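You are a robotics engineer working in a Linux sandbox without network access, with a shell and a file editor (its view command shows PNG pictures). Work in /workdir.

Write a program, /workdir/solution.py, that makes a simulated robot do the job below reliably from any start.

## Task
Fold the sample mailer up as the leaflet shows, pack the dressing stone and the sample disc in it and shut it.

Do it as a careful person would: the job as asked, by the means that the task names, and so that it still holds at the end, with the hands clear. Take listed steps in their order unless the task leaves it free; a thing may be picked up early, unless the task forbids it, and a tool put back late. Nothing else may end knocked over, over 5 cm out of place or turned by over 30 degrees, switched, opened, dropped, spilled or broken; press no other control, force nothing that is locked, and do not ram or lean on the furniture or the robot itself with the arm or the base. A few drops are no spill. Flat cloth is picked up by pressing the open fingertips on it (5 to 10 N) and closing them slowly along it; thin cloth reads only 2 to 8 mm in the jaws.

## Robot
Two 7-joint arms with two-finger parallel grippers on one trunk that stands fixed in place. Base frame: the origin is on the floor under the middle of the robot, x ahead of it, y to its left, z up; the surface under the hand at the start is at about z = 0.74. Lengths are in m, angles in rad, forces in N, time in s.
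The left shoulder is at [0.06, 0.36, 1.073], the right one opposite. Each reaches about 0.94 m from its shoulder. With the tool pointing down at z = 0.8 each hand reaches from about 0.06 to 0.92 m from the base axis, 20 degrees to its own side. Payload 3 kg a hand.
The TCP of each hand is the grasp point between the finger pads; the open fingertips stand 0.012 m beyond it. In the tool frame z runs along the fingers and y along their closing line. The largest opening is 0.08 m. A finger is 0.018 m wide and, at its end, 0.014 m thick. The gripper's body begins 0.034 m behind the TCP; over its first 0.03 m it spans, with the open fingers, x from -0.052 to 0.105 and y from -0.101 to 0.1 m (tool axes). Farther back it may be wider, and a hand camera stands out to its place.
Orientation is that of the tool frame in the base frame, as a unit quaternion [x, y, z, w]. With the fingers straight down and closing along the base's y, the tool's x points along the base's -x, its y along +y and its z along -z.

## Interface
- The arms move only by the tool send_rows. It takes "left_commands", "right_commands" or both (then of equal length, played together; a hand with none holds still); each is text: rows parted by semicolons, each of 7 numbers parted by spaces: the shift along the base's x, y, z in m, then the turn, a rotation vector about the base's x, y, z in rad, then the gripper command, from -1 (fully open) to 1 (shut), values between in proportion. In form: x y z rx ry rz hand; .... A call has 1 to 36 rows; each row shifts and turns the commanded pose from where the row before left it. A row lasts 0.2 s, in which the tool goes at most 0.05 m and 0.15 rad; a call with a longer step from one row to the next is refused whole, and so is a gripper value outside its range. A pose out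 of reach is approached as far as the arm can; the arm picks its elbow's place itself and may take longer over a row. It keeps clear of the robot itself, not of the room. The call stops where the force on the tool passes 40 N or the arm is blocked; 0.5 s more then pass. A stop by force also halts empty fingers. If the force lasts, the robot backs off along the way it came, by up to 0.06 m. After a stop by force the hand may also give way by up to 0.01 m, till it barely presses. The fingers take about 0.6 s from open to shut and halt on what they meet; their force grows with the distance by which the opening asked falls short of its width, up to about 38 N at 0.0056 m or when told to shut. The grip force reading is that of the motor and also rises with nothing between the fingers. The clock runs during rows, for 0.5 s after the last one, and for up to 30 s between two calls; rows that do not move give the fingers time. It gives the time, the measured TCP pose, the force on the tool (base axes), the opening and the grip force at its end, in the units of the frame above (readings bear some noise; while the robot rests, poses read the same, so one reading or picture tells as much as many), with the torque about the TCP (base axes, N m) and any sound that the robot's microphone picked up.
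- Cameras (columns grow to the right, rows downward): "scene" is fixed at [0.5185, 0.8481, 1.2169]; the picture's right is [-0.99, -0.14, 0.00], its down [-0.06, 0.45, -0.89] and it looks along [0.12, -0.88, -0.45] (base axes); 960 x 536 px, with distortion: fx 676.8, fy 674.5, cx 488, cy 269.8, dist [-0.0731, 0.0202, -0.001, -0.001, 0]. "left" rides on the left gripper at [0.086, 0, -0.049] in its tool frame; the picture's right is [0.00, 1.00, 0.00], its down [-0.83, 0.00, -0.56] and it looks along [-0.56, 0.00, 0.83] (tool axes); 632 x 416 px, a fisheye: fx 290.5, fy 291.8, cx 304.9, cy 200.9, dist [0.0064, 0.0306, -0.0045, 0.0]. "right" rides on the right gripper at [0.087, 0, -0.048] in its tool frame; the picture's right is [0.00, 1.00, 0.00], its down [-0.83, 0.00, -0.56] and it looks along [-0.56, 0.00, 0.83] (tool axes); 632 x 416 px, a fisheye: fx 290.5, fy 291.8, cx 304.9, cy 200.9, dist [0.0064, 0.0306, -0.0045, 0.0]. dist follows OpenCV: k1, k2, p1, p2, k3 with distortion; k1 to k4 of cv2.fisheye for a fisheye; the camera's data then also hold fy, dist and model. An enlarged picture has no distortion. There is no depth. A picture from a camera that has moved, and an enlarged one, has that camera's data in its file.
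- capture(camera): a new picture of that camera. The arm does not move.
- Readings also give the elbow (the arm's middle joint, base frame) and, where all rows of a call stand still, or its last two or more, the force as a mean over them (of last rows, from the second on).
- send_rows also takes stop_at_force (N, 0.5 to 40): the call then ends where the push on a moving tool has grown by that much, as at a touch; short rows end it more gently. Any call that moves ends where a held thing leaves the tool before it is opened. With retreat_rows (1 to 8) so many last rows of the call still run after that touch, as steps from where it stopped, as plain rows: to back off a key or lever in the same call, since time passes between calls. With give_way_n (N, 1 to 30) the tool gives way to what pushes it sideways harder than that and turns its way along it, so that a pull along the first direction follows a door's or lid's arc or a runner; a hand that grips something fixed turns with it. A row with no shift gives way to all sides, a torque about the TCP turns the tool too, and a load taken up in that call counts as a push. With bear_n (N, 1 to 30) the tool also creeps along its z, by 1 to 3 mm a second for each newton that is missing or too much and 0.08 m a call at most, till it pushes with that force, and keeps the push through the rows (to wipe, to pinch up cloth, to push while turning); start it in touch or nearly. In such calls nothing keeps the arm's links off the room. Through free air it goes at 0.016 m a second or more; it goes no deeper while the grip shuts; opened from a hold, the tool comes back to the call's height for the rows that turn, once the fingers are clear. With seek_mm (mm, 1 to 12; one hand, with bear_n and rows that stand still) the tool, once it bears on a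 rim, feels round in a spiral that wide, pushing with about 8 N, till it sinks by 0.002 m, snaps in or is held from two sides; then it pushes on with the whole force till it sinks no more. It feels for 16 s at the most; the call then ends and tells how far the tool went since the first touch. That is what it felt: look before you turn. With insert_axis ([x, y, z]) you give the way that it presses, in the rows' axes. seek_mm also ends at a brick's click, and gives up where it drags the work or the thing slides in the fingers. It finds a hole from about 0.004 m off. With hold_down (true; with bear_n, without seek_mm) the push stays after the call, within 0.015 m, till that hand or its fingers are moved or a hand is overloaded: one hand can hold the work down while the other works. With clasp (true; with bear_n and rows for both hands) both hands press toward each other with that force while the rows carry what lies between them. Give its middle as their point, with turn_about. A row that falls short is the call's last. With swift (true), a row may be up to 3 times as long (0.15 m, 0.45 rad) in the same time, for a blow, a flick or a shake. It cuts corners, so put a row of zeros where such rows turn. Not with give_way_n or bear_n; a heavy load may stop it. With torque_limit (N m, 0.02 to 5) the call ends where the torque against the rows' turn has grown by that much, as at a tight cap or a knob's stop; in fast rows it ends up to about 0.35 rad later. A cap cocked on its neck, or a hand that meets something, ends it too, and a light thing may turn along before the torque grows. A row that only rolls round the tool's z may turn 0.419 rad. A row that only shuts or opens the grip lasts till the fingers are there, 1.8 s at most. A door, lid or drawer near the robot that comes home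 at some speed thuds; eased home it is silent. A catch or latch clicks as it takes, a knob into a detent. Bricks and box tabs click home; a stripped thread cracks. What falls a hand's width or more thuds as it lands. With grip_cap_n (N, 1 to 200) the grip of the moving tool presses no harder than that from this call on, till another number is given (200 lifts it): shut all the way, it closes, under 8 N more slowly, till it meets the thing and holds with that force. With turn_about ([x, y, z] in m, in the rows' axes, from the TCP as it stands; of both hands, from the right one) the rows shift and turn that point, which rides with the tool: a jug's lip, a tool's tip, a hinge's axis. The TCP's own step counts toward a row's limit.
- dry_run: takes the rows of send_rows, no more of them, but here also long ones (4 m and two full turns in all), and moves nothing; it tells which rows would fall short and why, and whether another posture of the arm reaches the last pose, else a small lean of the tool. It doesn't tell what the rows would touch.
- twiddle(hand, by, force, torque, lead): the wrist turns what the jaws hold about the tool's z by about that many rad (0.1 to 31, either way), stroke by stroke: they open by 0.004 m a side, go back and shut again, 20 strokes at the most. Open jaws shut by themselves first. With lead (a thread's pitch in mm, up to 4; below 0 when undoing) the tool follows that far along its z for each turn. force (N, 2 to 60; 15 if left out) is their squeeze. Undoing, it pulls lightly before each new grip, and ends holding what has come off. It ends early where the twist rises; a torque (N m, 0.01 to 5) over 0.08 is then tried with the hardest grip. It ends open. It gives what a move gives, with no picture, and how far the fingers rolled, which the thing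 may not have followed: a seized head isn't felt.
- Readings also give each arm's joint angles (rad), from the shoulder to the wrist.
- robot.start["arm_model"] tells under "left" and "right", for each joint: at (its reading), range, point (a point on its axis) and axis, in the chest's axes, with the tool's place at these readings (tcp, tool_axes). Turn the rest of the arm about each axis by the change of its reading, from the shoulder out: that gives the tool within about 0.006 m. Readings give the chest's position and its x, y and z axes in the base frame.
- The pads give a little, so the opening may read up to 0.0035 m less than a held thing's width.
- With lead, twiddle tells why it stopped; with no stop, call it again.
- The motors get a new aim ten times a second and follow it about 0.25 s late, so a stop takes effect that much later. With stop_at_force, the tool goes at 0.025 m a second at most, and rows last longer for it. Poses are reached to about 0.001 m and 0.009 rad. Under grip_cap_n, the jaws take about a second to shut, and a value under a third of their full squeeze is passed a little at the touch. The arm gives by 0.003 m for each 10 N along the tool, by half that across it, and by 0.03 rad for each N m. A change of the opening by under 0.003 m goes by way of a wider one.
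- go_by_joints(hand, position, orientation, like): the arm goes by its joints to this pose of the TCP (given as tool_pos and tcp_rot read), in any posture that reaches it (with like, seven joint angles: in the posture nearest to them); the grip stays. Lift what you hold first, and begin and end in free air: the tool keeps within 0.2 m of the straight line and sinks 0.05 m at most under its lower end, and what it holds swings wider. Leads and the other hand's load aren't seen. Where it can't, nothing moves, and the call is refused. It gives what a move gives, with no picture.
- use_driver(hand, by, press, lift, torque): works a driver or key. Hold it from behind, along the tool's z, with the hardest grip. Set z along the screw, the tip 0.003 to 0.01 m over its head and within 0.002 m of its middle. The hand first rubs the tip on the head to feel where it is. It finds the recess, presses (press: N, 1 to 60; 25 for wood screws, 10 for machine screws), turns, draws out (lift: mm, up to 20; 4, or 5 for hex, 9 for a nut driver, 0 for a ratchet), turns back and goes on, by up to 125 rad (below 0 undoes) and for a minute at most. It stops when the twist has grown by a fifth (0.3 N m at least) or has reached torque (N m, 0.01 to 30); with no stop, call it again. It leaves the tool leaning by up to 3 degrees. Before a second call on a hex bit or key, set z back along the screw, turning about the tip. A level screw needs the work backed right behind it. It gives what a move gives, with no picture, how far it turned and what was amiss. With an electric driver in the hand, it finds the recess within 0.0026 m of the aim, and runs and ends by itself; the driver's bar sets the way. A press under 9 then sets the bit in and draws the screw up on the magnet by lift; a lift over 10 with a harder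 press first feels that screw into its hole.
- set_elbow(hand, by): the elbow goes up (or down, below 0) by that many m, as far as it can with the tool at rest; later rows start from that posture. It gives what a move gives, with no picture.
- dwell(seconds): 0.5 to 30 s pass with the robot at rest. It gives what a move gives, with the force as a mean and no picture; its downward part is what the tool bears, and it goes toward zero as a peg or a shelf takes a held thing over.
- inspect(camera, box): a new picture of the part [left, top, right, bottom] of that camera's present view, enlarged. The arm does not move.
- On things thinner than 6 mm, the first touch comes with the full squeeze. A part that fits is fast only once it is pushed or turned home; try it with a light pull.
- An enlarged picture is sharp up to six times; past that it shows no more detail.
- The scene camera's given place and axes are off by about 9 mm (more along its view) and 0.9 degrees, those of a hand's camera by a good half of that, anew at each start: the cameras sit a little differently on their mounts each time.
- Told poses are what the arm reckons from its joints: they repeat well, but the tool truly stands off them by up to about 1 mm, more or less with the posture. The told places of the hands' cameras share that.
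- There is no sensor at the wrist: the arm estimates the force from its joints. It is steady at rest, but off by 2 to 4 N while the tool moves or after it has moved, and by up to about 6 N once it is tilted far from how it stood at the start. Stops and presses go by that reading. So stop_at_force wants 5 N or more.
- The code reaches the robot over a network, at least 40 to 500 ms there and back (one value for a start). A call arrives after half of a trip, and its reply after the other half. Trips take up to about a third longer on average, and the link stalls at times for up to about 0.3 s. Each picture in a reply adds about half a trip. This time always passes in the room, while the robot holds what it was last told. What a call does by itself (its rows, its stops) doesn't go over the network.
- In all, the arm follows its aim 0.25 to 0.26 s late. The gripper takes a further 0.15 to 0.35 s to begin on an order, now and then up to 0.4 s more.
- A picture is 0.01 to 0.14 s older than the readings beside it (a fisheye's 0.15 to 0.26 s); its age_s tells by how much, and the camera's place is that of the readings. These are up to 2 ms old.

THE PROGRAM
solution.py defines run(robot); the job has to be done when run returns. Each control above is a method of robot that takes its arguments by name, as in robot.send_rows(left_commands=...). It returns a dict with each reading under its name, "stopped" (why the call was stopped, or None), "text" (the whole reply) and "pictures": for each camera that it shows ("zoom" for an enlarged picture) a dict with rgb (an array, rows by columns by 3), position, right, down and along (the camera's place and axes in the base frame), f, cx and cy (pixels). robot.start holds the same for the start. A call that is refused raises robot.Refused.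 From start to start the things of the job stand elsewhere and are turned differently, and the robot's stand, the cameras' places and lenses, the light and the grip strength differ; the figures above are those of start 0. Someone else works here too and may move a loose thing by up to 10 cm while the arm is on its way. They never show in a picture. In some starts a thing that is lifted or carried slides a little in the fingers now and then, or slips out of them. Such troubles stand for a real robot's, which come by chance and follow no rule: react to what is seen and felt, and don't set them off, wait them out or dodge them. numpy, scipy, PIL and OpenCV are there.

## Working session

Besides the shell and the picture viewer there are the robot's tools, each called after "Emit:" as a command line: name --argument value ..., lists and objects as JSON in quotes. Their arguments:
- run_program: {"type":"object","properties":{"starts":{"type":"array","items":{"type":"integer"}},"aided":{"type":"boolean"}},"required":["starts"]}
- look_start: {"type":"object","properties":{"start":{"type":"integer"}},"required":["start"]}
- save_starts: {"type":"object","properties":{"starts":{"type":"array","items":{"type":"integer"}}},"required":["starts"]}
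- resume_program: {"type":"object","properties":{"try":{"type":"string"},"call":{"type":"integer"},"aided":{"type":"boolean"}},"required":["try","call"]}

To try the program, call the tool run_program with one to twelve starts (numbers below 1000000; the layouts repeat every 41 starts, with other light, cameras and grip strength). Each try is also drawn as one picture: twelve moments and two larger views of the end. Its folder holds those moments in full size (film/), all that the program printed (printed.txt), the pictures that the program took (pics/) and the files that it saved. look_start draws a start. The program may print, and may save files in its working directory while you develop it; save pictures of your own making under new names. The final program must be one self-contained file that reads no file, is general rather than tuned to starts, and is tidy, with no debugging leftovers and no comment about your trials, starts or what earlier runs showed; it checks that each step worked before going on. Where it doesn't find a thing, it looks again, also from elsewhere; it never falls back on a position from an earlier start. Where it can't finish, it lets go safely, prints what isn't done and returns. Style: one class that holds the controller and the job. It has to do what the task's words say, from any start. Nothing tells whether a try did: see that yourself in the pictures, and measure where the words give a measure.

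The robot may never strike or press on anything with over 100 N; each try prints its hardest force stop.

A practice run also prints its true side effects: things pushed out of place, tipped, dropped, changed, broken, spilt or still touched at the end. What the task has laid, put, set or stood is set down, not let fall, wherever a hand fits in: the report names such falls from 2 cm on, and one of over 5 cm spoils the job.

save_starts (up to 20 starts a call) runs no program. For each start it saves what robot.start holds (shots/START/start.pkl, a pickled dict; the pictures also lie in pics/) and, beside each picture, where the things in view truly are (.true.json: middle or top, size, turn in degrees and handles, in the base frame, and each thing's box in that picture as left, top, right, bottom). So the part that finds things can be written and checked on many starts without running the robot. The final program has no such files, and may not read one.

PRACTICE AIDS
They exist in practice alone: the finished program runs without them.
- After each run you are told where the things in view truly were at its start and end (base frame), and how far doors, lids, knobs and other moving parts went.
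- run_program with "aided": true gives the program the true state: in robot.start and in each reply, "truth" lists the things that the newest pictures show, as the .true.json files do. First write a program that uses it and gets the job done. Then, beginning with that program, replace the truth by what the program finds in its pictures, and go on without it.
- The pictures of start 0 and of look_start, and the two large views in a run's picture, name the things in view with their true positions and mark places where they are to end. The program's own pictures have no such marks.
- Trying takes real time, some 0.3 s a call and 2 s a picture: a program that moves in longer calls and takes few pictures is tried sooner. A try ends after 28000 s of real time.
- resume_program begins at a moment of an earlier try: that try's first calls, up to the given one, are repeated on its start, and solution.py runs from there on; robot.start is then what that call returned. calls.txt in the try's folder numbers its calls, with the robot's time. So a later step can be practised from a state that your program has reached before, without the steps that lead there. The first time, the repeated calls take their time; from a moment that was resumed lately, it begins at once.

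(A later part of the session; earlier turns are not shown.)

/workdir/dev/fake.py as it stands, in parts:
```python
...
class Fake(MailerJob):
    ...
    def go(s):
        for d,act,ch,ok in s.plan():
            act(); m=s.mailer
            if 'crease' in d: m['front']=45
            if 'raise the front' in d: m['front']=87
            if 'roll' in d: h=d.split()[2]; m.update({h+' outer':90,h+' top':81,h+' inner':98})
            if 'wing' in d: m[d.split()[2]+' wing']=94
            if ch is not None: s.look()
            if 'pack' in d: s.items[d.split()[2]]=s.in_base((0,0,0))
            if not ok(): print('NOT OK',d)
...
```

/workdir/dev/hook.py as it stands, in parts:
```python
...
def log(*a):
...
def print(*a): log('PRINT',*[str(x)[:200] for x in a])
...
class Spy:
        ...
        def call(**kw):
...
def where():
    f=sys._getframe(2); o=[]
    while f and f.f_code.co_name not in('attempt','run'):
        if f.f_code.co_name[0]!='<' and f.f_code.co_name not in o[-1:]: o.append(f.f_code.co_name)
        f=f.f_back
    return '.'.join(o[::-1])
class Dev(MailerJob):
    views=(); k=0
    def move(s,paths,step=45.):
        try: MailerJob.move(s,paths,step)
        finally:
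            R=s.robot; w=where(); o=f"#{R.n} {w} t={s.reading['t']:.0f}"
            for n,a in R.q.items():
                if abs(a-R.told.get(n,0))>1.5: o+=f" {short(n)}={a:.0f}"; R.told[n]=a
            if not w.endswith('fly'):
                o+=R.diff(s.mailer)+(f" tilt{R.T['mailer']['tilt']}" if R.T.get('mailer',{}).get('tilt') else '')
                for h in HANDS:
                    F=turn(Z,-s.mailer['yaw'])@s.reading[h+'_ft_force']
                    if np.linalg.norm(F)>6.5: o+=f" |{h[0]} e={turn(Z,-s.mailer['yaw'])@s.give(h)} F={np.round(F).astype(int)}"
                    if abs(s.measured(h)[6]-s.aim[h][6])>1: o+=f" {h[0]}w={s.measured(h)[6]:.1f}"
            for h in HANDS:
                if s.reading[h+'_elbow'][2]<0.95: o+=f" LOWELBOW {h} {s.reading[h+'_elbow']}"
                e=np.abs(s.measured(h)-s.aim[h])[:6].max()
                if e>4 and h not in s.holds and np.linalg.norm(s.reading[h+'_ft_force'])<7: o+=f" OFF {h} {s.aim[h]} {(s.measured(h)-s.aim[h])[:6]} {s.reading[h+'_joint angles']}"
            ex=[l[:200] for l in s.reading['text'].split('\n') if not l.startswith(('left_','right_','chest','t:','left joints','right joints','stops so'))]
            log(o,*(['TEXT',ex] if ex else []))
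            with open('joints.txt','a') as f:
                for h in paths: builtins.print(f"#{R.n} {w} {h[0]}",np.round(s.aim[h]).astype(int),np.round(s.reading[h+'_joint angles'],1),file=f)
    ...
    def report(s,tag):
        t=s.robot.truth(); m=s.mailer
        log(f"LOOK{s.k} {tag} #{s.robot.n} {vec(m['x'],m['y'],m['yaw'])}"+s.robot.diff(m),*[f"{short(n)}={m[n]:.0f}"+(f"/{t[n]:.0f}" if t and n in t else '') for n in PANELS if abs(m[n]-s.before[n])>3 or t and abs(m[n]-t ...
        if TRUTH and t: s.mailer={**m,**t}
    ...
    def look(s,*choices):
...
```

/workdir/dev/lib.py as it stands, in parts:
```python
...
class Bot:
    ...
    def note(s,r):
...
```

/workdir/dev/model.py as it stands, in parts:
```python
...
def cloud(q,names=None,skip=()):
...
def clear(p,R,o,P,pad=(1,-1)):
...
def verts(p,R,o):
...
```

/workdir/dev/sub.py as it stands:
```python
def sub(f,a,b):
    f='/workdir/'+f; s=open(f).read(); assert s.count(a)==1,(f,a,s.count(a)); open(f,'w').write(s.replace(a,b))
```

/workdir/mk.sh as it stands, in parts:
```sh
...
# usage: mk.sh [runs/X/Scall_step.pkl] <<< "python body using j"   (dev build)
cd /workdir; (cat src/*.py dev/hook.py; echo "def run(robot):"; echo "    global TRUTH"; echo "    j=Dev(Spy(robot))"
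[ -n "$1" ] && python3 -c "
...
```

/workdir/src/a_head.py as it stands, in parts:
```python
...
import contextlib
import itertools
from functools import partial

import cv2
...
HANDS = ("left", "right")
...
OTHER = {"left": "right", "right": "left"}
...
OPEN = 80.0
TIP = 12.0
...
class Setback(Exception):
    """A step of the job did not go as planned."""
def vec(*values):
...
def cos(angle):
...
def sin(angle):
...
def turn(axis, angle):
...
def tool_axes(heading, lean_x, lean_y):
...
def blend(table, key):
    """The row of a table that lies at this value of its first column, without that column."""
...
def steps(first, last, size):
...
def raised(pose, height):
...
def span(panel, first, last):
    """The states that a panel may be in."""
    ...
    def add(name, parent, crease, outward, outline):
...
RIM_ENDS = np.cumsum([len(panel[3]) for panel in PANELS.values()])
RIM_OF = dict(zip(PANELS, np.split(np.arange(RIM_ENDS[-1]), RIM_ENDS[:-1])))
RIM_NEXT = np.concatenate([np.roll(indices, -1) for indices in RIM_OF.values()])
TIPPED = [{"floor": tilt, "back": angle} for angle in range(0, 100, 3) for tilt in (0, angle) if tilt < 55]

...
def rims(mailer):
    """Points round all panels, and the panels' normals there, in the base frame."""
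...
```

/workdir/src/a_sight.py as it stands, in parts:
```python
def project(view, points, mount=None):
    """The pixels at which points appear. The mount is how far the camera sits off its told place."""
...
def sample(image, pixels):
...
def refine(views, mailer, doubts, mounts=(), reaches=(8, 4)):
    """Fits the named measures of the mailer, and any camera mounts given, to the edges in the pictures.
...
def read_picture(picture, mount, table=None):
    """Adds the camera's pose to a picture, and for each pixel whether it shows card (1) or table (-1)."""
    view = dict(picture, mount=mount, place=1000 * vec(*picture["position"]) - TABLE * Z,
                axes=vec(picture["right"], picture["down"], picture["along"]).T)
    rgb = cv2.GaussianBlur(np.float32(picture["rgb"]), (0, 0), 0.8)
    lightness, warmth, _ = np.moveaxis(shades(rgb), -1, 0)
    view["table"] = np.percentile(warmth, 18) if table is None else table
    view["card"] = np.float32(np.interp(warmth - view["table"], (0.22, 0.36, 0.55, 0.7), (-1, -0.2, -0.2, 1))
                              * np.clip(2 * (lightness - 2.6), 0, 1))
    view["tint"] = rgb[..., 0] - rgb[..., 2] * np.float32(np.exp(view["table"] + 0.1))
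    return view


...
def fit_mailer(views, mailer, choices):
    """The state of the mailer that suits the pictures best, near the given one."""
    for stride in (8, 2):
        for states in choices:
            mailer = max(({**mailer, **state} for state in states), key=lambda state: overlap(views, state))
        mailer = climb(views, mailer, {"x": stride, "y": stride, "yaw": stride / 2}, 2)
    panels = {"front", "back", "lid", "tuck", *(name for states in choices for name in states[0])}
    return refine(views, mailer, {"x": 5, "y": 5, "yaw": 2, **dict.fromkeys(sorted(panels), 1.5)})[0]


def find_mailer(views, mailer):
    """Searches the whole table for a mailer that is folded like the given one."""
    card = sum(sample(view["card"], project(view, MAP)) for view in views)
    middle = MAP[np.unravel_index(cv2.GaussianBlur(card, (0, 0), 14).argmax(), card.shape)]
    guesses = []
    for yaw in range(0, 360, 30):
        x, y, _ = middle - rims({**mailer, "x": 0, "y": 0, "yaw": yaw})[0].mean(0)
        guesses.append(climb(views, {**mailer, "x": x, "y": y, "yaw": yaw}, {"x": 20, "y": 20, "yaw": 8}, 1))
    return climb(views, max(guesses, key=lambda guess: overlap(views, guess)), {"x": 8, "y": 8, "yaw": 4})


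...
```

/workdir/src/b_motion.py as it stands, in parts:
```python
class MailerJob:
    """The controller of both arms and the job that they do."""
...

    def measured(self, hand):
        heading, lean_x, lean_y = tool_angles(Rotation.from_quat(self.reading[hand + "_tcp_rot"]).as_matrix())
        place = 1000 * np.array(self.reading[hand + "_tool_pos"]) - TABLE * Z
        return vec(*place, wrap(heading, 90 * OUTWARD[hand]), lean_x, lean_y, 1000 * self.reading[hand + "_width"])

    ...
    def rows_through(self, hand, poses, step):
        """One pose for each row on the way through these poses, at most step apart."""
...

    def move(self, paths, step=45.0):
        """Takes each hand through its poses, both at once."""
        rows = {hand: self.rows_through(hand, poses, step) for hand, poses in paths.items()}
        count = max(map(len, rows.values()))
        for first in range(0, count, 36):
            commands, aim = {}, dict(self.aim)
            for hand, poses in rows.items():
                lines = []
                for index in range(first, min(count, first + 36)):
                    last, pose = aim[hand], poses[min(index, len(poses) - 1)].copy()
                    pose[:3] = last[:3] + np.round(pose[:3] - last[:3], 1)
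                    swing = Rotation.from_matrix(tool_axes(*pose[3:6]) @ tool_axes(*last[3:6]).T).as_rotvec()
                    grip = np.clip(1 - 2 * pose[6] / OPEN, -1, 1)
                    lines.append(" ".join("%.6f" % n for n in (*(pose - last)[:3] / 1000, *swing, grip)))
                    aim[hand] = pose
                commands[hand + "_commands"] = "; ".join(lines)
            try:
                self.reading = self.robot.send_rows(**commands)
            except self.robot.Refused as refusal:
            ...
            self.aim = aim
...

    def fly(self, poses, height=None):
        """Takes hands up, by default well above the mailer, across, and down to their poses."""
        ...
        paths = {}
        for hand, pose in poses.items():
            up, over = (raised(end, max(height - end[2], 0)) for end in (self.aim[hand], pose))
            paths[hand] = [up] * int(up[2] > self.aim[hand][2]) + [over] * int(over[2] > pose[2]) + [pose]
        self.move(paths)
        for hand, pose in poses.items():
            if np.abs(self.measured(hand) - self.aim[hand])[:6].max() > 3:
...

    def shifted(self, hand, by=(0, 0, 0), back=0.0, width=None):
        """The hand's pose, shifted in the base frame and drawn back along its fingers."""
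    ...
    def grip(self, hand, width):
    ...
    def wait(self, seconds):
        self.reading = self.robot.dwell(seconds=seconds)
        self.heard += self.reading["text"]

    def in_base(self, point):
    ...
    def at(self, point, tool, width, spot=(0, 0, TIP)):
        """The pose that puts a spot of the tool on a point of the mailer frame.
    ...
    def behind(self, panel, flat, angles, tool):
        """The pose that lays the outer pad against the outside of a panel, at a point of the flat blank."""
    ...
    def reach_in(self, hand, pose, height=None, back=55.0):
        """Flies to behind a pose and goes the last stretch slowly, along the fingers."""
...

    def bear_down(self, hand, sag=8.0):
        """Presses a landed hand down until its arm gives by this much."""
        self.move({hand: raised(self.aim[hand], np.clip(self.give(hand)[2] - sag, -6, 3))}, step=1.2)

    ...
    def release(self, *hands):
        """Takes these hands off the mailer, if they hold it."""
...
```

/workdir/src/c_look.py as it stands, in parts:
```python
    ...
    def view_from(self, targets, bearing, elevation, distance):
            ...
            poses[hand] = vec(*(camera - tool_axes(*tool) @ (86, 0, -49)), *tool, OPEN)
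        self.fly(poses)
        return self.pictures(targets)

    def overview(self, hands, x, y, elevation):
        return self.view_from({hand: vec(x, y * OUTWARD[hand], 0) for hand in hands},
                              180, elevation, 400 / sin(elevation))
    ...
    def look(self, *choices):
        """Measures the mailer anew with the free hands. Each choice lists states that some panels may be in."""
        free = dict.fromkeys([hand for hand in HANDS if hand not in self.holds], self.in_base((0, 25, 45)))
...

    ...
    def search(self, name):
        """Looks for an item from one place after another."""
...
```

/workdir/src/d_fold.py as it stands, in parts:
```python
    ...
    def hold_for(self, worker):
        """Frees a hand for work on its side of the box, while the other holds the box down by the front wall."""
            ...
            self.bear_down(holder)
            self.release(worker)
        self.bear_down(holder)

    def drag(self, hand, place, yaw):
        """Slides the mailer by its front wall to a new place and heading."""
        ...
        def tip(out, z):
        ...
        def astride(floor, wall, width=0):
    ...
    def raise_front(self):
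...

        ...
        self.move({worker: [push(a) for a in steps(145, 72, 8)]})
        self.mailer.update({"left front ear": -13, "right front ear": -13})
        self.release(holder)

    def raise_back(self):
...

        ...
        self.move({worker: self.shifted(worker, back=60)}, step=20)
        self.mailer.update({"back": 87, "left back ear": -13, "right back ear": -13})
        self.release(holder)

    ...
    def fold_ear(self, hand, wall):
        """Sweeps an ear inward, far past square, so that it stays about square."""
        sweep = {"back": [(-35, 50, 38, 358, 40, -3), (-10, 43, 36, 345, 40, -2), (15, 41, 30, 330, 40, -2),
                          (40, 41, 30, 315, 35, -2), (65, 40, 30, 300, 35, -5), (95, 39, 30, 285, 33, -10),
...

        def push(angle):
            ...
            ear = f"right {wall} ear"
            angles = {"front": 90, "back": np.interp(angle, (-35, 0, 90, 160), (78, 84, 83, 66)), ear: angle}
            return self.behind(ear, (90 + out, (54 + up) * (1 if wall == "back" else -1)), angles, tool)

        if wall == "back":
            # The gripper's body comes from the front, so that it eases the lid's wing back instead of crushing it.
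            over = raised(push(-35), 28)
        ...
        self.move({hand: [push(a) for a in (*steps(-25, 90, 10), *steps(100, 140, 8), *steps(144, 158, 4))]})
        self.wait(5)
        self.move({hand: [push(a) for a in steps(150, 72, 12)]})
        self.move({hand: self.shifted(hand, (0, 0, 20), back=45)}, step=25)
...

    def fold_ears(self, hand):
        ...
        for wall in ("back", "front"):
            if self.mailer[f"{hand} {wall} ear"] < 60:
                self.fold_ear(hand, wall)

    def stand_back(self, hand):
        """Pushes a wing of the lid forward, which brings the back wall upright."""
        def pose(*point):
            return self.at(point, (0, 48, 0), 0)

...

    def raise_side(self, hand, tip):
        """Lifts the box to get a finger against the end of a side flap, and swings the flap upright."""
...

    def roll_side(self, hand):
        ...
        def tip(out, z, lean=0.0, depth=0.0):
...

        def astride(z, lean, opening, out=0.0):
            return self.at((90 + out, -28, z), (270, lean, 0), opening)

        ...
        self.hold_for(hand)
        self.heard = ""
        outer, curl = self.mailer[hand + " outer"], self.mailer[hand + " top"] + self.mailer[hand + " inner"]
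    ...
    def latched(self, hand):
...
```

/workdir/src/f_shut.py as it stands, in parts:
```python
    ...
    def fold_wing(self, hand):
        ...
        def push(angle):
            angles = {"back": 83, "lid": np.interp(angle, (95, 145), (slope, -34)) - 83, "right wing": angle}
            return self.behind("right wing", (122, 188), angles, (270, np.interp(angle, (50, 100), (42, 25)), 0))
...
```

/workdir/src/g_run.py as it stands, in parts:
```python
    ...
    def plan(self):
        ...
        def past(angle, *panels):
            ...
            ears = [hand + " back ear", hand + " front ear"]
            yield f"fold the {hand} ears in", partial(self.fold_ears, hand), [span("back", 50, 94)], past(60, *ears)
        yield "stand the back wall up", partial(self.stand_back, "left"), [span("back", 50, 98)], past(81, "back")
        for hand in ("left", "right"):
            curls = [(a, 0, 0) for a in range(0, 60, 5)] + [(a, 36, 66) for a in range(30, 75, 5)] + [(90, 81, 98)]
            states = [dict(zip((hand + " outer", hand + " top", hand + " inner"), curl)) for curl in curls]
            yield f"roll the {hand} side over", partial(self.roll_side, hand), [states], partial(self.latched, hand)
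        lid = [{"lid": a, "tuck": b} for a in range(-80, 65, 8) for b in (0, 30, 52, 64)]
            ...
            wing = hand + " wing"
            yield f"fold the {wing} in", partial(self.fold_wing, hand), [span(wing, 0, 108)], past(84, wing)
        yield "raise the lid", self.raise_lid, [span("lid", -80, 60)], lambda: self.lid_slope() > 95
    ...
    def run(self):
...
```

```bash
cd /workdir && cat > seg.sh <<'E'
#!/bin/bash
# usage: seg.sh run_start from to  (step numbers)
sed -n "/STEP $2/,/STEP $3/p" /workdir/runs/$1/log.txt | grep -v "fly t=[0-9]*$" | grep -v "File\|PRINT" | sed -E 's/(act|check)\.[a-z_]*\.?//; s/ +/ /g' | cut -c1-${4:-160}
E
chmod +x seg.sh; ./seg.sh 055_start18 07 08 | head -9; ./seg.sh 055_start17 07 08 | head -12;  ./seg.sh 055_start17 10 12; grep -c heard runs/055_start17/log.txt; grep -n "def roll_side" -A50 dev/src_v1/d_fold.py | tail -24 | cut -c1-150
```

```text
STEP 07foldrightearsi #134
#136 hold_for.pinch_front t=282 d=[0. 0.] -0.0
#137 hold_for.pinch_front.pinch.grip t=284 front=90 d=[ 0.1 -0.1] 0.1 lw=2.9
#138 hold_for.bear_down t=285 d=[-0.2 1.6] 0.4 |l e=[0.3 0.9 6.1] F=[-3 -1 15] lw=2.9
#139 hold_for.bear_down t=286 d=[-0.2 1.6] 0.4 |l e=[0.4 1. 7.8] F=[-3 0 19] lw=2.9
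#141 fold_ear.fly t=290 Rfe=-20 OFF right [ 554.6 -123.1 60.7 -91.9 -2.9 -40. 80. ] [ 0.9 -1. -7.6 0.4 -0.6 0.3] [-0.881, 1.157, 0.995, 2.262, -0.948, 0.237, -0
#142 fold_ear t=293 Rbe=-1 Rfe=-11 back=12 d=[-0.8 3. ] 0.9 |l e=[0.4 1.4 7.7] F=[ 0 1 18] lw=2.9 OFF right [ 614.6 -123. 32.7 -91.9 -2.9 -40. 80. ] [ 1.1 -1.2 
#143 fold_ear t=298 Lbe=-4 Rbe=-4 back=31 d=[-0.6 3. ] 0.7 tilt1 |l e=[0.4 1.5 7.7] F=[ 1 2 18] lw=2.9 OFF right [ 598.5 -23.8 68.8 -179.6 -7.9 -33. 80. ] [-0.1
#145 fold_ear t=306 d=[-0.5 3.2] 0.6 tilt1 |l e=[0. 1.6 7.7] F=[-1 1 18] lw=2.9 OFF right [ 559.8 -80.7 61. -153.4 -6.1 -34.5 80. ] [ 0.6 -0.1 -7.1 0.6 -0.2 1.3
STEP 07foldrightearsi #122
#124 hold_for.pinch_front t=268 d=[-0. 0.] 0.0
#125 hold_for.pinch_front.pinch.grip t=269 front=90 d=[-0.1 -0.4] -0.1 lw=2.9
#126 hold_for.bear_down t=271 d=[0. 0.8] 0.0 |l e=[0.3 0.6 5.9] F=[ 0 0 19] lw=2.9
#127 hold_for.bear_down t=272 d=[0. 0.8] 0.0 |l e=[0.3 0.6 7.9] F=[-1 2 25] lw=2.9
#128 fold_ear.fly t=275 Rfe=-20
#129 fold_ear t=278 back=70 Rfe=-12 d=[-0. 0.8] -0.0 |l e=[0.4 0.7 7.5] F=[-1 1 24] lw=2.9
#130 fold_ear t=283 Rbe=157 d=[-0.4 0.9] 0.1 |l e=[0.5 0.7 7. ] F=[ 0 2 24] lw=2.9
#132 fold_ear t=291 Rbe=92 d=[-0.3 1.1] 0.1 |l e=[0.5 0.9 6.5] F=[ 0 2 21] lw=2.9
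#133 fold_ear t=293 d=[-0.3 1.1] 0.0 |l e=[0.4 0.9 6.6] F=[ 1 2 20] lw=2.9
#135 fold_ear.reach_in t=296 d=[-0.3 1.2] 0.0 |l e=[0.4 0.9 6.4] F=[-1 2 22] lw=2.9
#136 fold_ear t=302 Rfe=160 d=[-0.4 1.3] -0.1 |l e=[0.2 1. 6.2] F=[ 1 4 16] lw=2.9
STEP 10rollleftsideov #182
#183 hold_for.bear_down t=403 d=[-0.1 0. ] -0.0 |r e=[0.6 0.4 7.9] F=[ 5 -3 26] rw=2.9
#185 raise_side.reach_in t=410 d=[-0.2 0.1] -0.1 |r e=[0.4 0.4 7.7] F=[ 3 -3 26] rw=2.9
#186 raise_side t=412 back=86 front=75 d=[-0.1 -2. ] -0.3 tilt9 rw=2.9
#187 raise_side t=413 d=[-0.2 -1.9] -0.3 tilt9 rw=2.9
#188 raise_side.feel t=415 d=[ 1.8 -2. ] -0.4 tilt9 |r e=[ 1.8 -0.2 0.4] F=[ 7 -1 0] rw=2.9
#189 raise_side t=418 Li=4 Lt=4 Lo=2 front=90 d=[ 1.8 -0.2] -0.3 |r e=[2.2 0.1 1. ] F=[ 7 -1 5] rw=2.9
#190 raise_side.bear_down t=419 d=[ 1.7 -0.2] -0.3 |r e=[ 2.2 -0. 7. ] F=[ 8 -3 23] rw=2.9
#191 raise_side t=424 Lo=89 d=[ 1.6 -0.3] -0.1 |r e=[ 2. -0. 6.8] F=[ 7 -3 24] rw=2.9
#192 t=428 Lfe=96 Li=10 Lt=68 Lo=91 d=[ 1.6 -0. ] -0.2 |r e=[1.8 0.1 6.6] F=[ 6 -2 21] rw=2.9
#193 t=431 Lfe=91 Li=52 Lt=98 Lo=89 Lbe=90 d=[1.6 0.1] -0.2 |r e=[1.8 0.2 6.6] F=[ 5 -2 22] rw=2.9
#194 grip t=433 Li=111 Lt=69 d=[-1.4 -0. ] -0.3 |l e=[-1.2 -0.2 2. ] F=[-4 -4 5] lw=9.0 |r e=[-1. -0.1 6.6] F=[-4 -1 21] rw=2.9
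#195 grip t=435 Li=107 d=[-1.4 -0.1] -0.1 lw=11.4 |r e=[-1.1 -0.1 6.5] F=[-2 -1 21] rw=2.9
#196 t=437 d=[-1.4 -0. ] -0.2 |l e=[0. 0.5 4. ] F=[-3 -3 12] |r e=[-1. -0.1 6.4] F=[-2 0 20] rw=2.9
#197 t=438 d=[-1.3 0.1] -0.2 |l e=[0.2 0.5 5.9] F=[-3 -5 17] |r e=[-1. -0.1 6.4] F=[-2 0 18] rw=2.9
#198 t=439 d=[-1.3 0.1] -0.2 |l e=[0.4 0.6 7.9] F=[-3 -4 22] |r e=[-0.9 -0.2 6.3] F=[ 0 0 20] rw=2.9
#199 grip t=441 d=[-1.4 0.1] -0.2 |r e=[-0.9 -0.1 6.2] F=[ 0 -1 19] rw=2.9 OFF left [427.6 90.7 24. 180.8 0. 0. 26. ] [ 0.6 -0.2 8.2 0.3 -0.6 0.3] [-1.592, -0.5
#200 t=442 d=[-1.4 -0. ] -0.2 |r e=[-0.8 -0.1 6.2] F=[ 1 -1 18] rw=2.9
LOOK14 10rollleftsideov 0.009 #206 [456.7 2.2 -88.6] d=[ 0.2 -0.2] -0.5 back=84/86 Lo=90/90 Lt=81/70 Li=98/106
STEP 11rollrightsideo #206
#208 hold_for.pinch_front t=456 d=[0.5 0.1] -0.0 |r e=[-0. -0.2 5.6] F=[ 1 -3 18] rw=2.9
#209 hold_for.pinch_front.pinch.grip t=457 d=[ 0.4 -0.2] 0.0 lw=2.9 |r e=[-0. -0.1 5.5] F=[ 0 -2 18] rw=2.9
#210 hold_for.bear_down t=459 d=[0.5 0.1] 0.0 |l e=[-0.1 -0.2 6.3] F=[-4 -2 19] lw=2.9 |r e=[0.1 0.1 5.5] F=[-3 1 15] rw=2.9
#211 hold_for.release t=460 d=[0.5 0.1] -0.1 |l e=[-0.1 0. 6.3] F=[ 1 2 15] lw=2.9 rw=2.9
#212 hold_for.release.let_go.grip t=462 d=[0.1 0.3] 0.1 |l e=[-0.1 0.3 6.3] F=[-3 -1 15] lw=2.9
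#213 hold_for.release.let_go t=463 d=[0.1 0.4] 0.1 |l e=[-0.2 0.4 6.1] F=[-2 1 18] lw=2.9
#214 hold_for.bear_down t=464 d=[0.1 0.7] 0.2 |l e=[-0.2 0.9 8. ] F=[-1 0 25] lw=2.9
#215 raise_side.reach_in.fly t=470 Li=105
#216 raise_side.reach_in t=471 d=[0.3 0.9] 0.1 |l e=[0. 0.9 7.9] F=[-2 0 24] lw=2.9
#217 raise_side t=474 Lfe=89 front=86 d=[ 0.5 -0.2] 0.2 tilt2 lw=2.9
#218 raise_side t=475 Li=76 Lt=56 Lo=86 front=80 d=[0.5 1.1] -0.2 tilt4 lw=2.9
#219 raise_side.feel t=477 d=[-1.9 1.1] 0.1 tilt4 |l e=[-1.4 0.3 -0.6] F=[-6 2 -2] lw=2.9
#220 raise_side t=479 Rt=4 Ro=3 Ri=4 Li=79 Lo=84 front=90 Lbe=89 d=[-2. 1.1] 0.1 |l e=[-2.3 0.9 1.6] F=[-7 2 3] lw=2.9 |r e=[1.6 0.1 0. ] F=[7 0 0]
#221 raise_side.bear_down t=481 d=[-2. 1.4] 0.0 |l e=[-2.3 1. 7.5] F=[-7 -2 21] lw=2.9 |r e=[ 1.6 -0. 0.2] F=[7 0 0]
#222 raise_side t=486 Ro=88 d=[-1.9 1.7] 0.2 |l e=[-1.9 1.4 7.5] F=[-6 -1 20] lw=2.9
#223 t=489 Rt=67 Ro=90 Ri=11 d=[-1.8 2. ] 0.3 |l e=[-1.5 1.4 7.4] F=[-6 2 21] lw=2.9
#224 t=493 Rbe=89 Rt=98 Ri=54 Rfe=91 d=[-1.6 2.2] 0.2 |l e=[-1.3 1.4 7.4] F=[-5 2 20] lw=2.9
#225 grip t=494 Rt=77 Ri=104 Lt=53 Rfe=90 d=[1.6 3. ] -0.1 lw=2.9 rw=9.0 TEXT ['stopped in row 1 (left hand): the force on the tool passed its limit at 40 N (th
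#226 withdraw t=495 d=[1.7 3. ] -0.1 lw=2.9 rw=9.0
#227 withdraw.grip t=496 Li=81 d=[1.6 3.1] -0.2 rw=9.0
#228 withdraw t=498 Li=62 Lo=51 Lbe=87 d=[1.8 2.9] 0.0 rw=9.0
#229 withdraw t=499 d=[1.7 2.9] 0.0 rw=9.0
#230 withdraw.grip t=500 d=[2. 3.] 0.1
#231 withdraw t=502 d=[2. 2.9] 0.1
LOOK15 11rollrightsideo 0.006 #235 [458.9 1.8 -89.1] d=[1.7 0.3] 0.0 front=87/90 tuck=-4/0 Ro=88/90 Rt=47/77 Ri=98/102 Lo=90/51 Lt=70/53 Li=106/62
STEP 12laylidback #235
0
228-        self.note("lifted")
229-        self.move({hand: tip(134, 3)})
230-        edge = self.feel(hand, [tip(out, 3) for out in (126, 123, 120, 117)])
231-        self.note("felt %s" % edge)
232-        self.move({hand: tip(123 + edge, 3), holder: lifts[::-1]})
233-        self.bear_down(holder)
234-        self.note("set down")
235-        arc = [(6, 123.7 + edge, 0), (14, 124 + edge, 5), (30, 125 + edge, 20), (68, 125 + edge, 20), (89, 109, 20)]
236-        for part in (steps(7, 30, 3), steps(35, 68, 6), steps(72, 89, 4)):
237-            self.move({hand: [tip(r * cos(a), 2 + r * sin(a), lean, 12) for a in part for r, lean in [blend(arc, a)]]})
238-            self.note("up")
239-        for part in (steps(88, 125, 6), steps(132, 165, 8)):
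240-            self.move({hand: [tip(r * cos(a), 62.5 + r * sin(a), 18) for a in part for r in [np.interp(a, (90, 165), (36, 47))]]})
241-            self.note("curl")
242-        for p in ((52, 10, width), (38, 0, width), (20, 0, width), (20, 0, 0), (20, 0, 12.6)):
243-            self.move({hand: astride(*p)}, step=4)
244-            self.note("down")
245-        for z in (16, 14, 12):
246-            self.move({hand: astride(z, 0, 12.6)}, step=1.2)
247-            self.note("press")
248-        self.grip(hand, 26)
249-        self.move({hand: self.shifted(hand, back=60)}, step=25)
250-        self.note("side free")
251-
```

```bash
cd /workdir; cat > dev/vis.py <<'E'
"offline access to saved looks"
import sys,glob,pickle,time
exec(''.join(open(f).read() for f in sorted(glob.glob('/workdir/src/*.py'))))
np.set_printoptions(precision=1,suppress=True,linewidth=200)
def load(f):
    d=pickle.load(open(f,'rb'))
    d['views']=[read_picture(dict(v,rgb=cv2.imdecode(v['png'],1)),v['mount'],v['table']) for v in d['views']]
    return d
def draw(v,ms=(),k=2,crop=None):
    im=cv2.resize(v['rgb'][...,::-1],None,fx=k,fy=k,interpolation=cv2.INTER_CUBIC)
    for m,c in zip(ms,((0,255,0),(0,0,255))):
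        for p in np.split((project(v,rims(m)[0])+.5)*k-.5,RIM_ENDS[:-1]): cv2.polylines(im,[np.int32(p*8)],True,c,1,cv2.LINE_AA,3)
    if crop is not None:
        c=np.int32(project(v,vec(crop['x'],crop['y'],40)+turn(Z,crop['yaw'])@(0,30,0))*k); im=cv2.getRectSubPix(im,(330*k,240*k),(float(c[0]),float(c[1])))
    return im
def sheet(ims,cols=2,w=1400):
    ims=list(ims)+[ims[0]*0]*(-len(ims)%cols); im=np.vstack([np.hstack(ims[i:i+cols]) for i in range(0,len(ims),cols)])
    cv2.imwrite('/workdir/m.jpg',cv2.resize(im,None,fx=min(1,w/im.shape[1]),fy=min(1,w/im.shape[1]),interpolation=cv2.INTER_AREA))
E
python3 - <<'E'
exec(open('/workdir/dev/vis.py').read())
ims=[]
for n in('L11','L24'):
    d=load(glob.glob(f'runs/055_start17/{n}_*')[0]); ims+=[draw(v,crop=d['after']) for v in d['views']]
sheet(ims)
E
```

```text
(no output)
```

View /workdir/m.jpg

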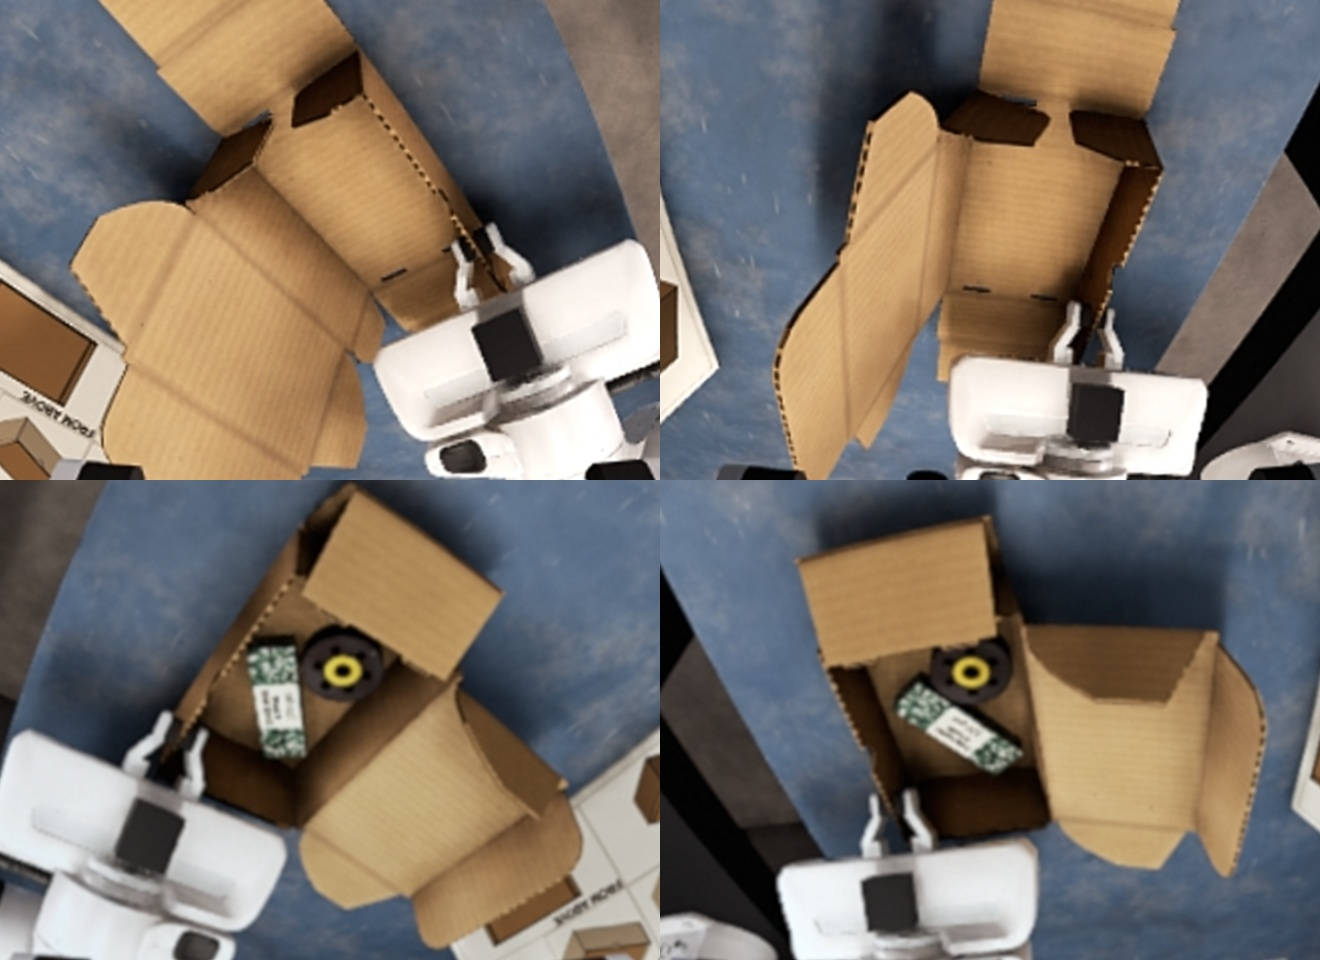

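```bash
cd /workdir && python3 - <<'E'
import sys; sys.path.insert(0,'dev')
from sub import sub
sub('src/a_sight.py','''    view["tint"] =''','''    view["light"] = np.ascontiguousarray(lightness)
    view["tint"] =''')
sub('src/a_sight.py','''def find_mailer(''','''def rim_contrast(views, mailer, panel):
    """How plainly the pictures show edges round a panel, even against other card."""
    points, total = rims(mailer)[0][RIM_OF[panel]], 0
    for view in views:
        pixels = project(view, points)
        along = np.roll(pixels, -1, 0) - pixels
        across = along @ ((0, 1), (-1, 0)) / (np.linalg.norm(along, axis=1, keepdims=True) + 1e-9)
        profile = sum(sample(view["light"], (pixels + part * along)[:, None] + np.arange(-2, 3)[:, None] * across[:, None])
                      for part in (0.1, 0.37, 0.63, 0.9)) / 4
        total += np.tanh(np.ptp(profile, axis=1) / 0.15).mean()
    return total / len(views)


def find_mailer(''')
exec(open('/workdir/dev/vis.py').read())
for f,ps in (('055_start17/L11',['right back ear','right front ear']),('055_start17/L12',['left back ear','left front ear']),('055_start18/L12',['right back ear','right front ear']),('055_start17/L10',['right back ear','right front ear']),('055_start17/L24',['left wing']),('055_start17/L25',['right wing']),('055_start17/L22',['right wing'])):
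    d=load(glob.glob(f'runs/{f}_*')[0])
    for p in ps:
        A=np.arange(-20,125,3); S=np.array([rim_contrast(d['views'],{**d['after'],p:a},p) for a in A]); b=A[S.argmax()]
        print(f,p,b,round(d['truth'][p]),S.max().round(2),S[abs(A-b)>12].max().round(2),np.median(S).round(2))
E
```

```text
055_start17/L11 right back ear 88 92 0.98 0.81 0.67
055_start17/L11 right front ear 91 94 1.0 0.85 0.69
055_start17/L12 left back ear 94 94 0.91 0.76 0.61
055_start17/L12 left front ear 91 92 0.98 0.78 0.64
055_start18/L12 right back ear -2 -6 0.91 0.89 0.57
055_start18/L12 right front ear 100 95 0.98 0.79 0.63
055_start17/L10 right back ear -11 -16 0.79 0.77 0.58
055_start17/L10 right front ear -11 -12 0.81 0.67 0.46
055_start17/L24 left wing 94 98 0.93 0.83 0.63
055_start17/L25 right wing 91 94 0.95 0.78 0.65
055_start17/L22 right wing 4 0 0.79 0.56 0.43
```

```bash
cd /workdir && cat > /tmp/ear.py <<'E'
import sys,glob; sys.path.insert(0,'dev')
import model as M
exec(''.join(open(f).read() for f in sorted(glob.glob('src/*.py'))))
j=MailerJob.__new__(MailerJob); j.mailer=dict(x=0,y=0,yaw=0); j.side=1
def push(angle,sweep,walls):
    out,up,*tool=blend(sweep,angle); ear='right back ear'
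    return j.behind(ear,(90+out,54+up),{'back':np.interp(angle,*walls),ear:angle},tool)
def cl(p,wall,ear,names,pad=(1,-1)):
    q={'front':90,'back':wall,('back ear',1):ear,('front ear',1):-10}
    return round(M.clear(p[:3],tool_axes(*p[3:6]),80,M.cloud(q,names),pad))
def low(p): return round(min(v[:,2].min() for v in M.verts(p[:3],tool_axes(*p[3:6]),80)))
rest=[(15, 41, 30, 330, 40, -2),(40, 41, 30, 315, 35, -2), (65, 40, 30, 300, 35, -5), (95, 39, 30, 285, 33, -10)]
for sweep,walls in (([(-35, 50, 38, 358, 40, -3), (-10, 43, 36, 345, 40, -2)]+rest,((-35, 0, 90, 160), (78, 84, 83, 66))),
   ([(-30, 43, 32, 362, 42, -8), (-10, 43, 32, 352, 42, -6)]+rest,((-30, 0, 90, 160), (84, 84, 83, 66)))):
  for a in (-30,-25,-15,-5,5,15,25,40):
    p=push(a,sweep,walls)
    print(a,p[:3].round(),'wing',[cl(p,w,0,[('wing',1)]) for w in(92,88,84,78,70)],'ear',[cl(p,w,e,[('back ear',1)]) for w,e in((84,-18),(88,-13),(90,0))],'front',cl(p,88,0,[('front ear',1)]),'low',low(p))
E
python3 /tmp/ear.py
```

```text
-30 [124.  51.  35.] wing [-14, -9, -3, 6, 8] ear [17, 19, 17] front 12 low 8
-25 [125.  47.  38.] wing [-13, -7, 0, 9, 10] ear [12, 19, 20] front 15 low 10
-15 [124.  38.  42.] wing [-10, -3, 3, 12, 14] ear [3, 8, 19] front 21 low 14
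-5 [123.  29.  46.] wing [-6, 0, 6, 14, 18] ear [-5, -1, 9] front 23 low 18
5 [121.  22.  48.] wing [-4, 2, 8, 16, 23] ear [-3, -7, 1] front 18 low 20
15 [117.  16.  49.] wing [-3, 3, 8, 17, 26] ear [2, -2, -5] front 15 low 21
25 [113.  11.  52.] wing [-2, 4, 9, 16, 25] ear [6, 3, -4] front 13 low 22
40 [104.   6.  55.] wing [-2, 4, 9, 16, 24] ear [12, 9, 1] front 22 low 23
-30 [122.  45.  26.] wing [1, 6, 11, 10, 7] ear [10, 13, 10] front 1 low -7
-25 [124.  41.  28.] wing [2, 7, 12, 12, 10] ear [7, 12, 13] front 1 low -5
-15 [126.  34.  33.] wing [3, 9, 15, 17, 16] ear [0, 6, 18] front 7 low 1
-5 [126.  27.  38.] wing [3, 8, 14, 20, 21] ear [-6, -2, 9] front 13 low 6
5 [122.  20.  44.] wing [0, 6, 11, 20, 25] ear [-3, -6, 1] front 15 low 14
15 [117.  16.  49.] wing [-3, 3, 8, 17, 26] ear [2, -2, -5] front 15 low 21
25 [113.  11.  52.] wing [-2, 4, 9, 16, 25] ear [6, 3, -4] front 13 low 22
40 [104.   6.  55.] wing [-2, 4, 9, 16, 24] ear [12, 9, 1] front 22 low 23
```

```bash
cd /workdir && sed -i '/^for sweep/,$d' /tmp/ear.py && cat >> /tmp/ear.py <<'E'
R=[]
for out,up,hd,lu,lv in itertools.product((41,45),(32,37,41),(352,360,368,376),(37,40,43),(-14,-8,-2)):
    sw=[(-24,out,up,hd,lu,lv),(0,out,up,hd,lu,lv)]; p=push(-24,sw,((0,1),(84,84)))
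    if low(p)<7: continue
    c=[cl(p,90,0,[('wing',1)]),cl(p,84,-18,[('back ear',1)]),cl(p,88,0,[('front ear',1)]),low(p)]
    R.append((min(c[0],c[1]+3,c[2]+3),c,sw[0]))
for r in sorted(R)[::-1][:8]: print(r)
E
python3 /tmp/ear.py
```

```text
(10, [11, 7, 31, 11], (-24, 45, 41, 376, 37, -2))
(9, [12, 6, 30, 7], (-24, 45, 37, 376, 37, -2))
(9, [9, 8, 9, 9], (-24, 45, 41, 368, 37, -8))
(9, [9, 6, 27, 11], (-24, 41, 41, 376, 37, -2))
(8, [11, 5, 27, 7], (-24, 41, 37, 376, 37, -2))
(7, [7, 6, 17, 11], (-24, 41, 37, 368, 37, -2))
(6, [6, 7, 20, 15], (-24, 41, 41, 368, 37, -2))
(6, [6, 7, 20, 9], (-24, 41, 41, 368, 40, -2))
```

```bash
cd /workdir && grep -rhoE "stops so[^']{0,120}" runs/*/log.txt runs/*/printed.txt runs/*/calls.txt 2>/dev/null | sort | uniq -c | head -3; grep -rhoE "stopped in row[^']{0,260}" runs/*/log.txt | sed -E 's/[0-9.]+/N/g' | sort | uniq -c | sort -rn | head -6; python3 - <<'E'
import sys; sys.path.insert(0,'dev')
from sub import sub
s=open('src/b_motion.py').read()
a=s.index('    def move(self'); b=s.index('    def fly(')
s=s[:a]+'''    def send(self, rows):
        """Plays rows of poses in one call. Tells what went wrong, if anything."""
        commands, aim = {}, dict(self.aim)
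        for hand, poses in rows.items():
            lines = []
            for pose in poses:
                last, shift = aim[hand], np.round((pose - aim[hand])[:3], 1)
                swing = Rotation.from_matrix(tool_axes(*pose[3:6]) @ tool_axes(*last[3:6]).T).as_rotvec()
                lines.append(" ".join("%.6f" % n for n in (*shift / 1000, *swing, max(1 - 2 * pose[6] / OPEN, -1))))
                aim[hand] = np.r_[last[:3] + shift, pose[3:]]
            commands[hand + "_commands"] = "; ".join(lines)
        try:
            self.note(self.robot.send_rows(**commands))
        except self.robot.Refused as refusal:
            return f"a move was refused: {refusal}"
        trouble = self.reading["stopped"]
        for hand in HANDS:
            if self.reading["stopped"] or hand + " hand out of reach" in self.reading["text"]:
                if np.abs(self.measured(hand) - aim[hand])[:6].max() > 6:
                    trouble = trouble or "a pose was out of reach"
                aim[hand] = np.r_[self.measured(hand)[:6], aim[hand][6]]
        self.aim = aim
        return trouble

    def move(self, paths, step=45.0, jolts=2):
        """Takes each hand through its poses, both at once. A jolt to a hand that keeps its hold does not end it."""
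        rows = {hand: self.rows_through(hand, poses, step) for hand, poses in paths.items()}
        count, holding = max(map(len, rows.values())), {hand: self.aim[hand] for hand in self.holds}
        rows = {hand: poses + poses[-1:] * (count - len(poses)) for hand, poses in rows.items()}
        for first in range(0, count, 36):
            trouble = self.send({hand: poses[first:first + 36] for hand, poses in rows.items()})
            if not trouble:
                continue
            jolt = re.search(r"row (\\d+) \\((\\w+) hand\\): the force", trouble)
            if not (jolts and jolt and jolt[2] in holding):
                raise Setback(trouble)
            rest = {hand: poses[first + int(jolt[1]) - 1:] for hand, poses in rows.items()}
            hold = rest[jolt[2]][0] if jolt[2] in rest else holding[jolt[2]]
            if np.abs(hold - self.aim[jolt[2]])[:2].max() > 6:
                raise Setback(trouble)
            self.move({jolt[2]: raised(hold, 1.5)}, 1.2, 0)
            return self.move(rest, step, jolts - 1)

'''+s[b:]
open('src/b_motion.py','w').write(s)
sub('src/b_motion.py','''        for hand, pose in poses.items():
            if np.abs(self.measured(hand) - self.aim[hand])[:6].max() > 3:
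                self.aim[hand] = self.measured(hand)
                self.move({hand: pose}, step=8)
''','')
sub('src/b_motion.py','''    def measured(self, hand):''','''    def note(self, reading):
        self.reading = reading
        self.clicks += "click" in reading["text"]

    def measured(self, hand):''')
sub('src/b_motion.py','''        self.reading = self.robot.dwell(seconds=seconds)
        self.heard += self.reading["text"]
''','''        self.note(self.robot.dwell(seconds=seconds))
''')
sub('src/b_motion.py','self.heard = ""','self.clicks = 0\n        self.latched = set()')
sub('src/b_motion.py','def bear_down(self, hand, sag=8.0)','def bear_down(self, hand, sag=6.5)')
sub('src/a_head.py','import itertools\n','import itertools\nimport re\n')
sub('src/c_look.py','''        self.fly(poses)
        return''','''        self.fly(poses)
        for hand in poses:
            if np.abs(self.measured(hand) - self.aim[hand])[:6].max() > 3:
                self.aim[hand] = np.r_[self.measured(hand)[:6], OPEN]
        return''')
sub('src/c_look.py','''Each choice lists states that some panels may be in."""''','''For the choices, see fit_mailer."""''')
sub('src/a_sight.py','''    """The state of the mailer that suits the pictures best, near the given one."""
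    for stride in (8, 2):
        for states in choices:
''','''    """The state of the mailer that suits the pictures best, near the given one.

    Each choice lists the states that some panels may be in, or names a small panel that may be at any angle.
    """
    listed = [choice for choice in choices if isinstance(choice, list)]
    for stride in (8, 2):
        for states in listed:
''')
sub('src/a_sight.py','''    panels = {"front", "back", "lid", "tuck", *(name for states in choices for name in states[0])}
    return refine(views, mailer, {"x": 5, "y": 5, "yaw": 2, **dict.fromkeys(sorted(panels), 1.5)})[0]
''','''    panels = {"front", "back", "lid", "tuck", *(name for states in listed for name in states[0])}
    mailer = refine(views, mailer, {"x": 5, "y": 5, "yaw": 2, **dict.fromkeys(sorted(panels), 1.5)})[0]
    for panel in (choice for choice in choices if isinstance(choice, str)):
        mailer[panel] = max(range(-20, 125, 3), key=lambda angle: rim_contrast(views, {**mailer, panel: angle}, panel))
    return mailer
''')
sub('src/d_fold.py','[(-35, 50, 38, 358, 40, -3), (-10, 43, 36, 345, 40, -2),','[(-24, 45, 40, 372, 37, -3), (-8, 43, 37, 354, 39, -2),')
sub('src/d_fold.py','np.interp(angle, (-35, 0, 90, 160), (78, 84, 83, 66))','np.interp(angle, (0, 90, 160), (84, 83, 66))')
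s=open('src/d_fold.py').read()
a=s.index('        if wall == "back":\n'); b=s.index('        self.wait(5)\n',a)
s=s[:a]+'''        start = max(self.mailer[f"{hand} {wall} ear"] - 30, sweep[0][0], -30)
        self.reach_in(hand, push(start), None if wall == "back" else 110)
        self.move({hand: [push(a) for a in (*steps(start, 90, 9), *steps(100, 140, 8), *steps(144, 158, 4))]})
'''+s[b:]
a=s.index('        def pose(*point):'); b=s.index('    def raise_side')
s=s[:a]+'''        def push(angle, u=115):
            return self.at((u, 54 + 115 * cos(angle), 115 * sin(angle)), (0, 48, 0), 0)

        self.hold_for(hand)
        start = max(self.mailer["back"] - 26, 25)
        self.fly({hand: push(start, 170)})
        self.move({hand: push(start)}, step=25)
        self.move({hand: [push(a) for a in (*steps(start, 84, 4.5), *steps(80, 68, 4))] + [push(68, 175)]})

'''+s[b:]
a=s.index('        def astride(z, lean, opening, out'); 
s=s[:a]+'''        def astride(z, lean=0.0, opening=width):
            return self.at((88, -28, z), (270, lean, 0), opening)

        def hug(angle, lean, opening):
            point = (95 + 48 * cos(angle), -28, 48 * sin(angle))
            return self.at(point, (270, lean, 0), opening, (0, -opening / 2, TIP))

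        if self.mailer["back"] < 81:
            self.stand_back(hand)
        self.hold_for(hand)
        self.bear_down(OTHER[hand], 8)
        outer, clicks = self.mailer[hand + " outer"], self.clicks
        if self.mailer[hand + " top"] + self.mailer[hand + " inner"] > 60:
            self.reach_in(hand, hug(outer - 14, 35, 70))
            self.move({hand: [hug(a, 35, 70) for a in steps(outer - 14, 88, 5)] + [hug(88, 30, 36), hug(88, 0, 36)]})
        else:
            if outer < 10:
                self.raise_side(hand, tip)
            else:
                self.reach_in(hand, tip(140, 112 * sin(outer) - 10, 20))
                self.move({hand: [tip(109 * cos(a), 109 * sin(a), 20, 12) for a in steps(outer, 89, 4)]}, step=10)
            self.move({hand: [tip(*np.interp(a, (90, 165), (36, 47)) * vec(cos(a), sin(a)) + (0, 62.5), 18)
                              for a in (*steps(88, 125, 6), *steps(132, 165, 8))]})
            self.move({hand: astride(52, 10)}, step=4)
        self.move({hand: [astride(38), astride(20)]}, step=4)
        self.bear_down(OTHER[hand], 3.5)
        for height in (17, 14.5, 13, 12, 11):
            self.grip(hand, 0)
            self.grip(hand, 12.6)
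            if self.clicks > clicks and height < 14:
                break
            self.move({hand: astride(height, 0, 12.6)}, step=1.2)
        if self.clicks > clicks:
            self.latched.add(hand)
            self.mailer.update({hand + " outer": 90, hand + " top": 81, hand + " inner": 98})
        self.move({hand: astride(20, 0, 12.6)}, step=3)
        self.grip(hand, 26)
        self.move({hand: self.shifted(hand, back=60)}, step=25)

    def side_latched(self, hand):
        """Whether the tabs were heard to click home. If not, it measures how far the side has sprung back."""
        curls = [(a, 0, 0) for a in range(0, 60, 5)] + [(a, 52, 63) for a in range(30, 75, 5)] + [(88, 70, 102)]
        states = [dict(zip((hand + " outer", hand + " top", hand + " inner"), curl)) for curl in curls]
        self.look(*[] if hand in self.latched else [states])
        return hand in self.latched
'''
open('src/d_fold.py','w').write(s)
sub('src/d_fold.py','''        self.bear_down(holder)
        path = []''','''        self.bear_down(holder, 8)
        path = []''')
sub('src/d_fold.py','ear"] < 60:','ear"] < 76:')
sub('src/d_fold.py','''            self.release(worker)
        self.bear_down(holder)
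''','''            self.release(worker)
        else:
            self.bear_down(holder)
''')
sub('src/b_motion.py','- sag, -6, 3)','- sag, -6.5, 5)')
sub('src/g_run.py','[span("back", 50, 94)], past(60, *ears)','[BACK, *ears], past(76, *ears)')
sub('src/g_run.py','[span("back", 50, 98)]','[BACK]')
sub('src/g_run.py','''            curls = [(a, 0, 0) for a in range(0, 60, 5)] + [(a, 36, 66) for a in range(30, 75, 5)] + [(90, 81, 98)]
            states = [dict(zip((hand + " outer", hand + " top", hand + " inner"), curl)) for curl in curls]
''','')
sub('src/g_run.py','[states], partial(self.latched, hand)','None, partial(self.side_latched, hand)')
sub('src/g_run.py','[span(wing, 0, 108)], past(84, wing)','[wing], past(81, wing)')
sub('src/a_head.py','TIPPED = [','BACK = span("back", 30, 98)\nTIPPED = [')
sub('dev/hook.py','''    def move(s,paths,step=45.):
        try: MailerJob.move(s,paths,step)''','''    def send(s,paths):
        try: return MailerJob.send(s,paths)''')
sub('dev/hook.py',"if f.f_code.co_name[0]!='<' and","if f.f_code.co_name[0]!='<' and f.f_code.co_name!='move' and")
sub('dev/hook.py',"(3 if 'ear' not in n else 20)","(3 if 'ear' not in n else 8)")
sub('dev/fake.py',"h=d.split()[2]; m.update","h=d.split()[2]; s.latched.add(h); m.update")
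E
python3 dev/fake.py 16 | grep -v "singular\|pack"
```

```text
      1 stops so far: 1, the hardest at 40 N
      7 stops so far: 3, the hardest at 40 N
     14 stopped in row N (right hand): the force on the tool passed its limit at N N (the readings are from after the stop); the commanded pose is now the measured one
      6 stopped in row N (left hand): the force on the tool passed its limit at N N (the readings are from after the stop); the commanded pose is now the measured one
      4 stopped in row N (right hand): the force on the tool passed its limit at N N (the readings are
      2 stopped in row N (right hand): the force on the tool passed its limit at N N (t
      2 stopped in row N (right hand): the force on the tool passed its limit at N N (
      1 stopped in row N (right hand): the held thing left the tool; the commanded pose is now the measured one
time 763.7999999999996 pics 60
apart crease_walls.tip_floor 1 [(-28, 16)]
apart fold_ears.fold_ear 1 [(-28, 16)]
apart raise_back 1 [(-33, 16)]
apart roll_side 1 [(-33, 16)]
apart roll_side.grip 1 [(-34, 16)]
```

```bash
cd /workdir && python3 - <<'E'
import sys; sys.path.insert(0,'dev')
from sub import sub
sub('src/d_fold.py','''        for height in (17, 14.5, 13, 12, 11):
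            self.grip(hand, 0)
            self.grip(hand, 12.6)
            if self.clicks > clicks and height < 14:
                break
            self.move({hand: astride(height, 0, 12.6)}, step=1.2)
''','''        for height in (15, 13, 12, 11, 11):
            self.grip(hand, 0)
            self.grip(hand, 12.6)
            self.move({hand: astride(height, 0, 12.6)}, step=1.2)
            if self.clicks > clicks + 1:
                break
''')
sub('src/b_motion.py','self.clicks += "click" in reading["text"]','self.clicks += reading["text"].count("click")')
E
./mk.sh <<'E'
j.limit=2; j.run()
E
```

```text
(no output)
```

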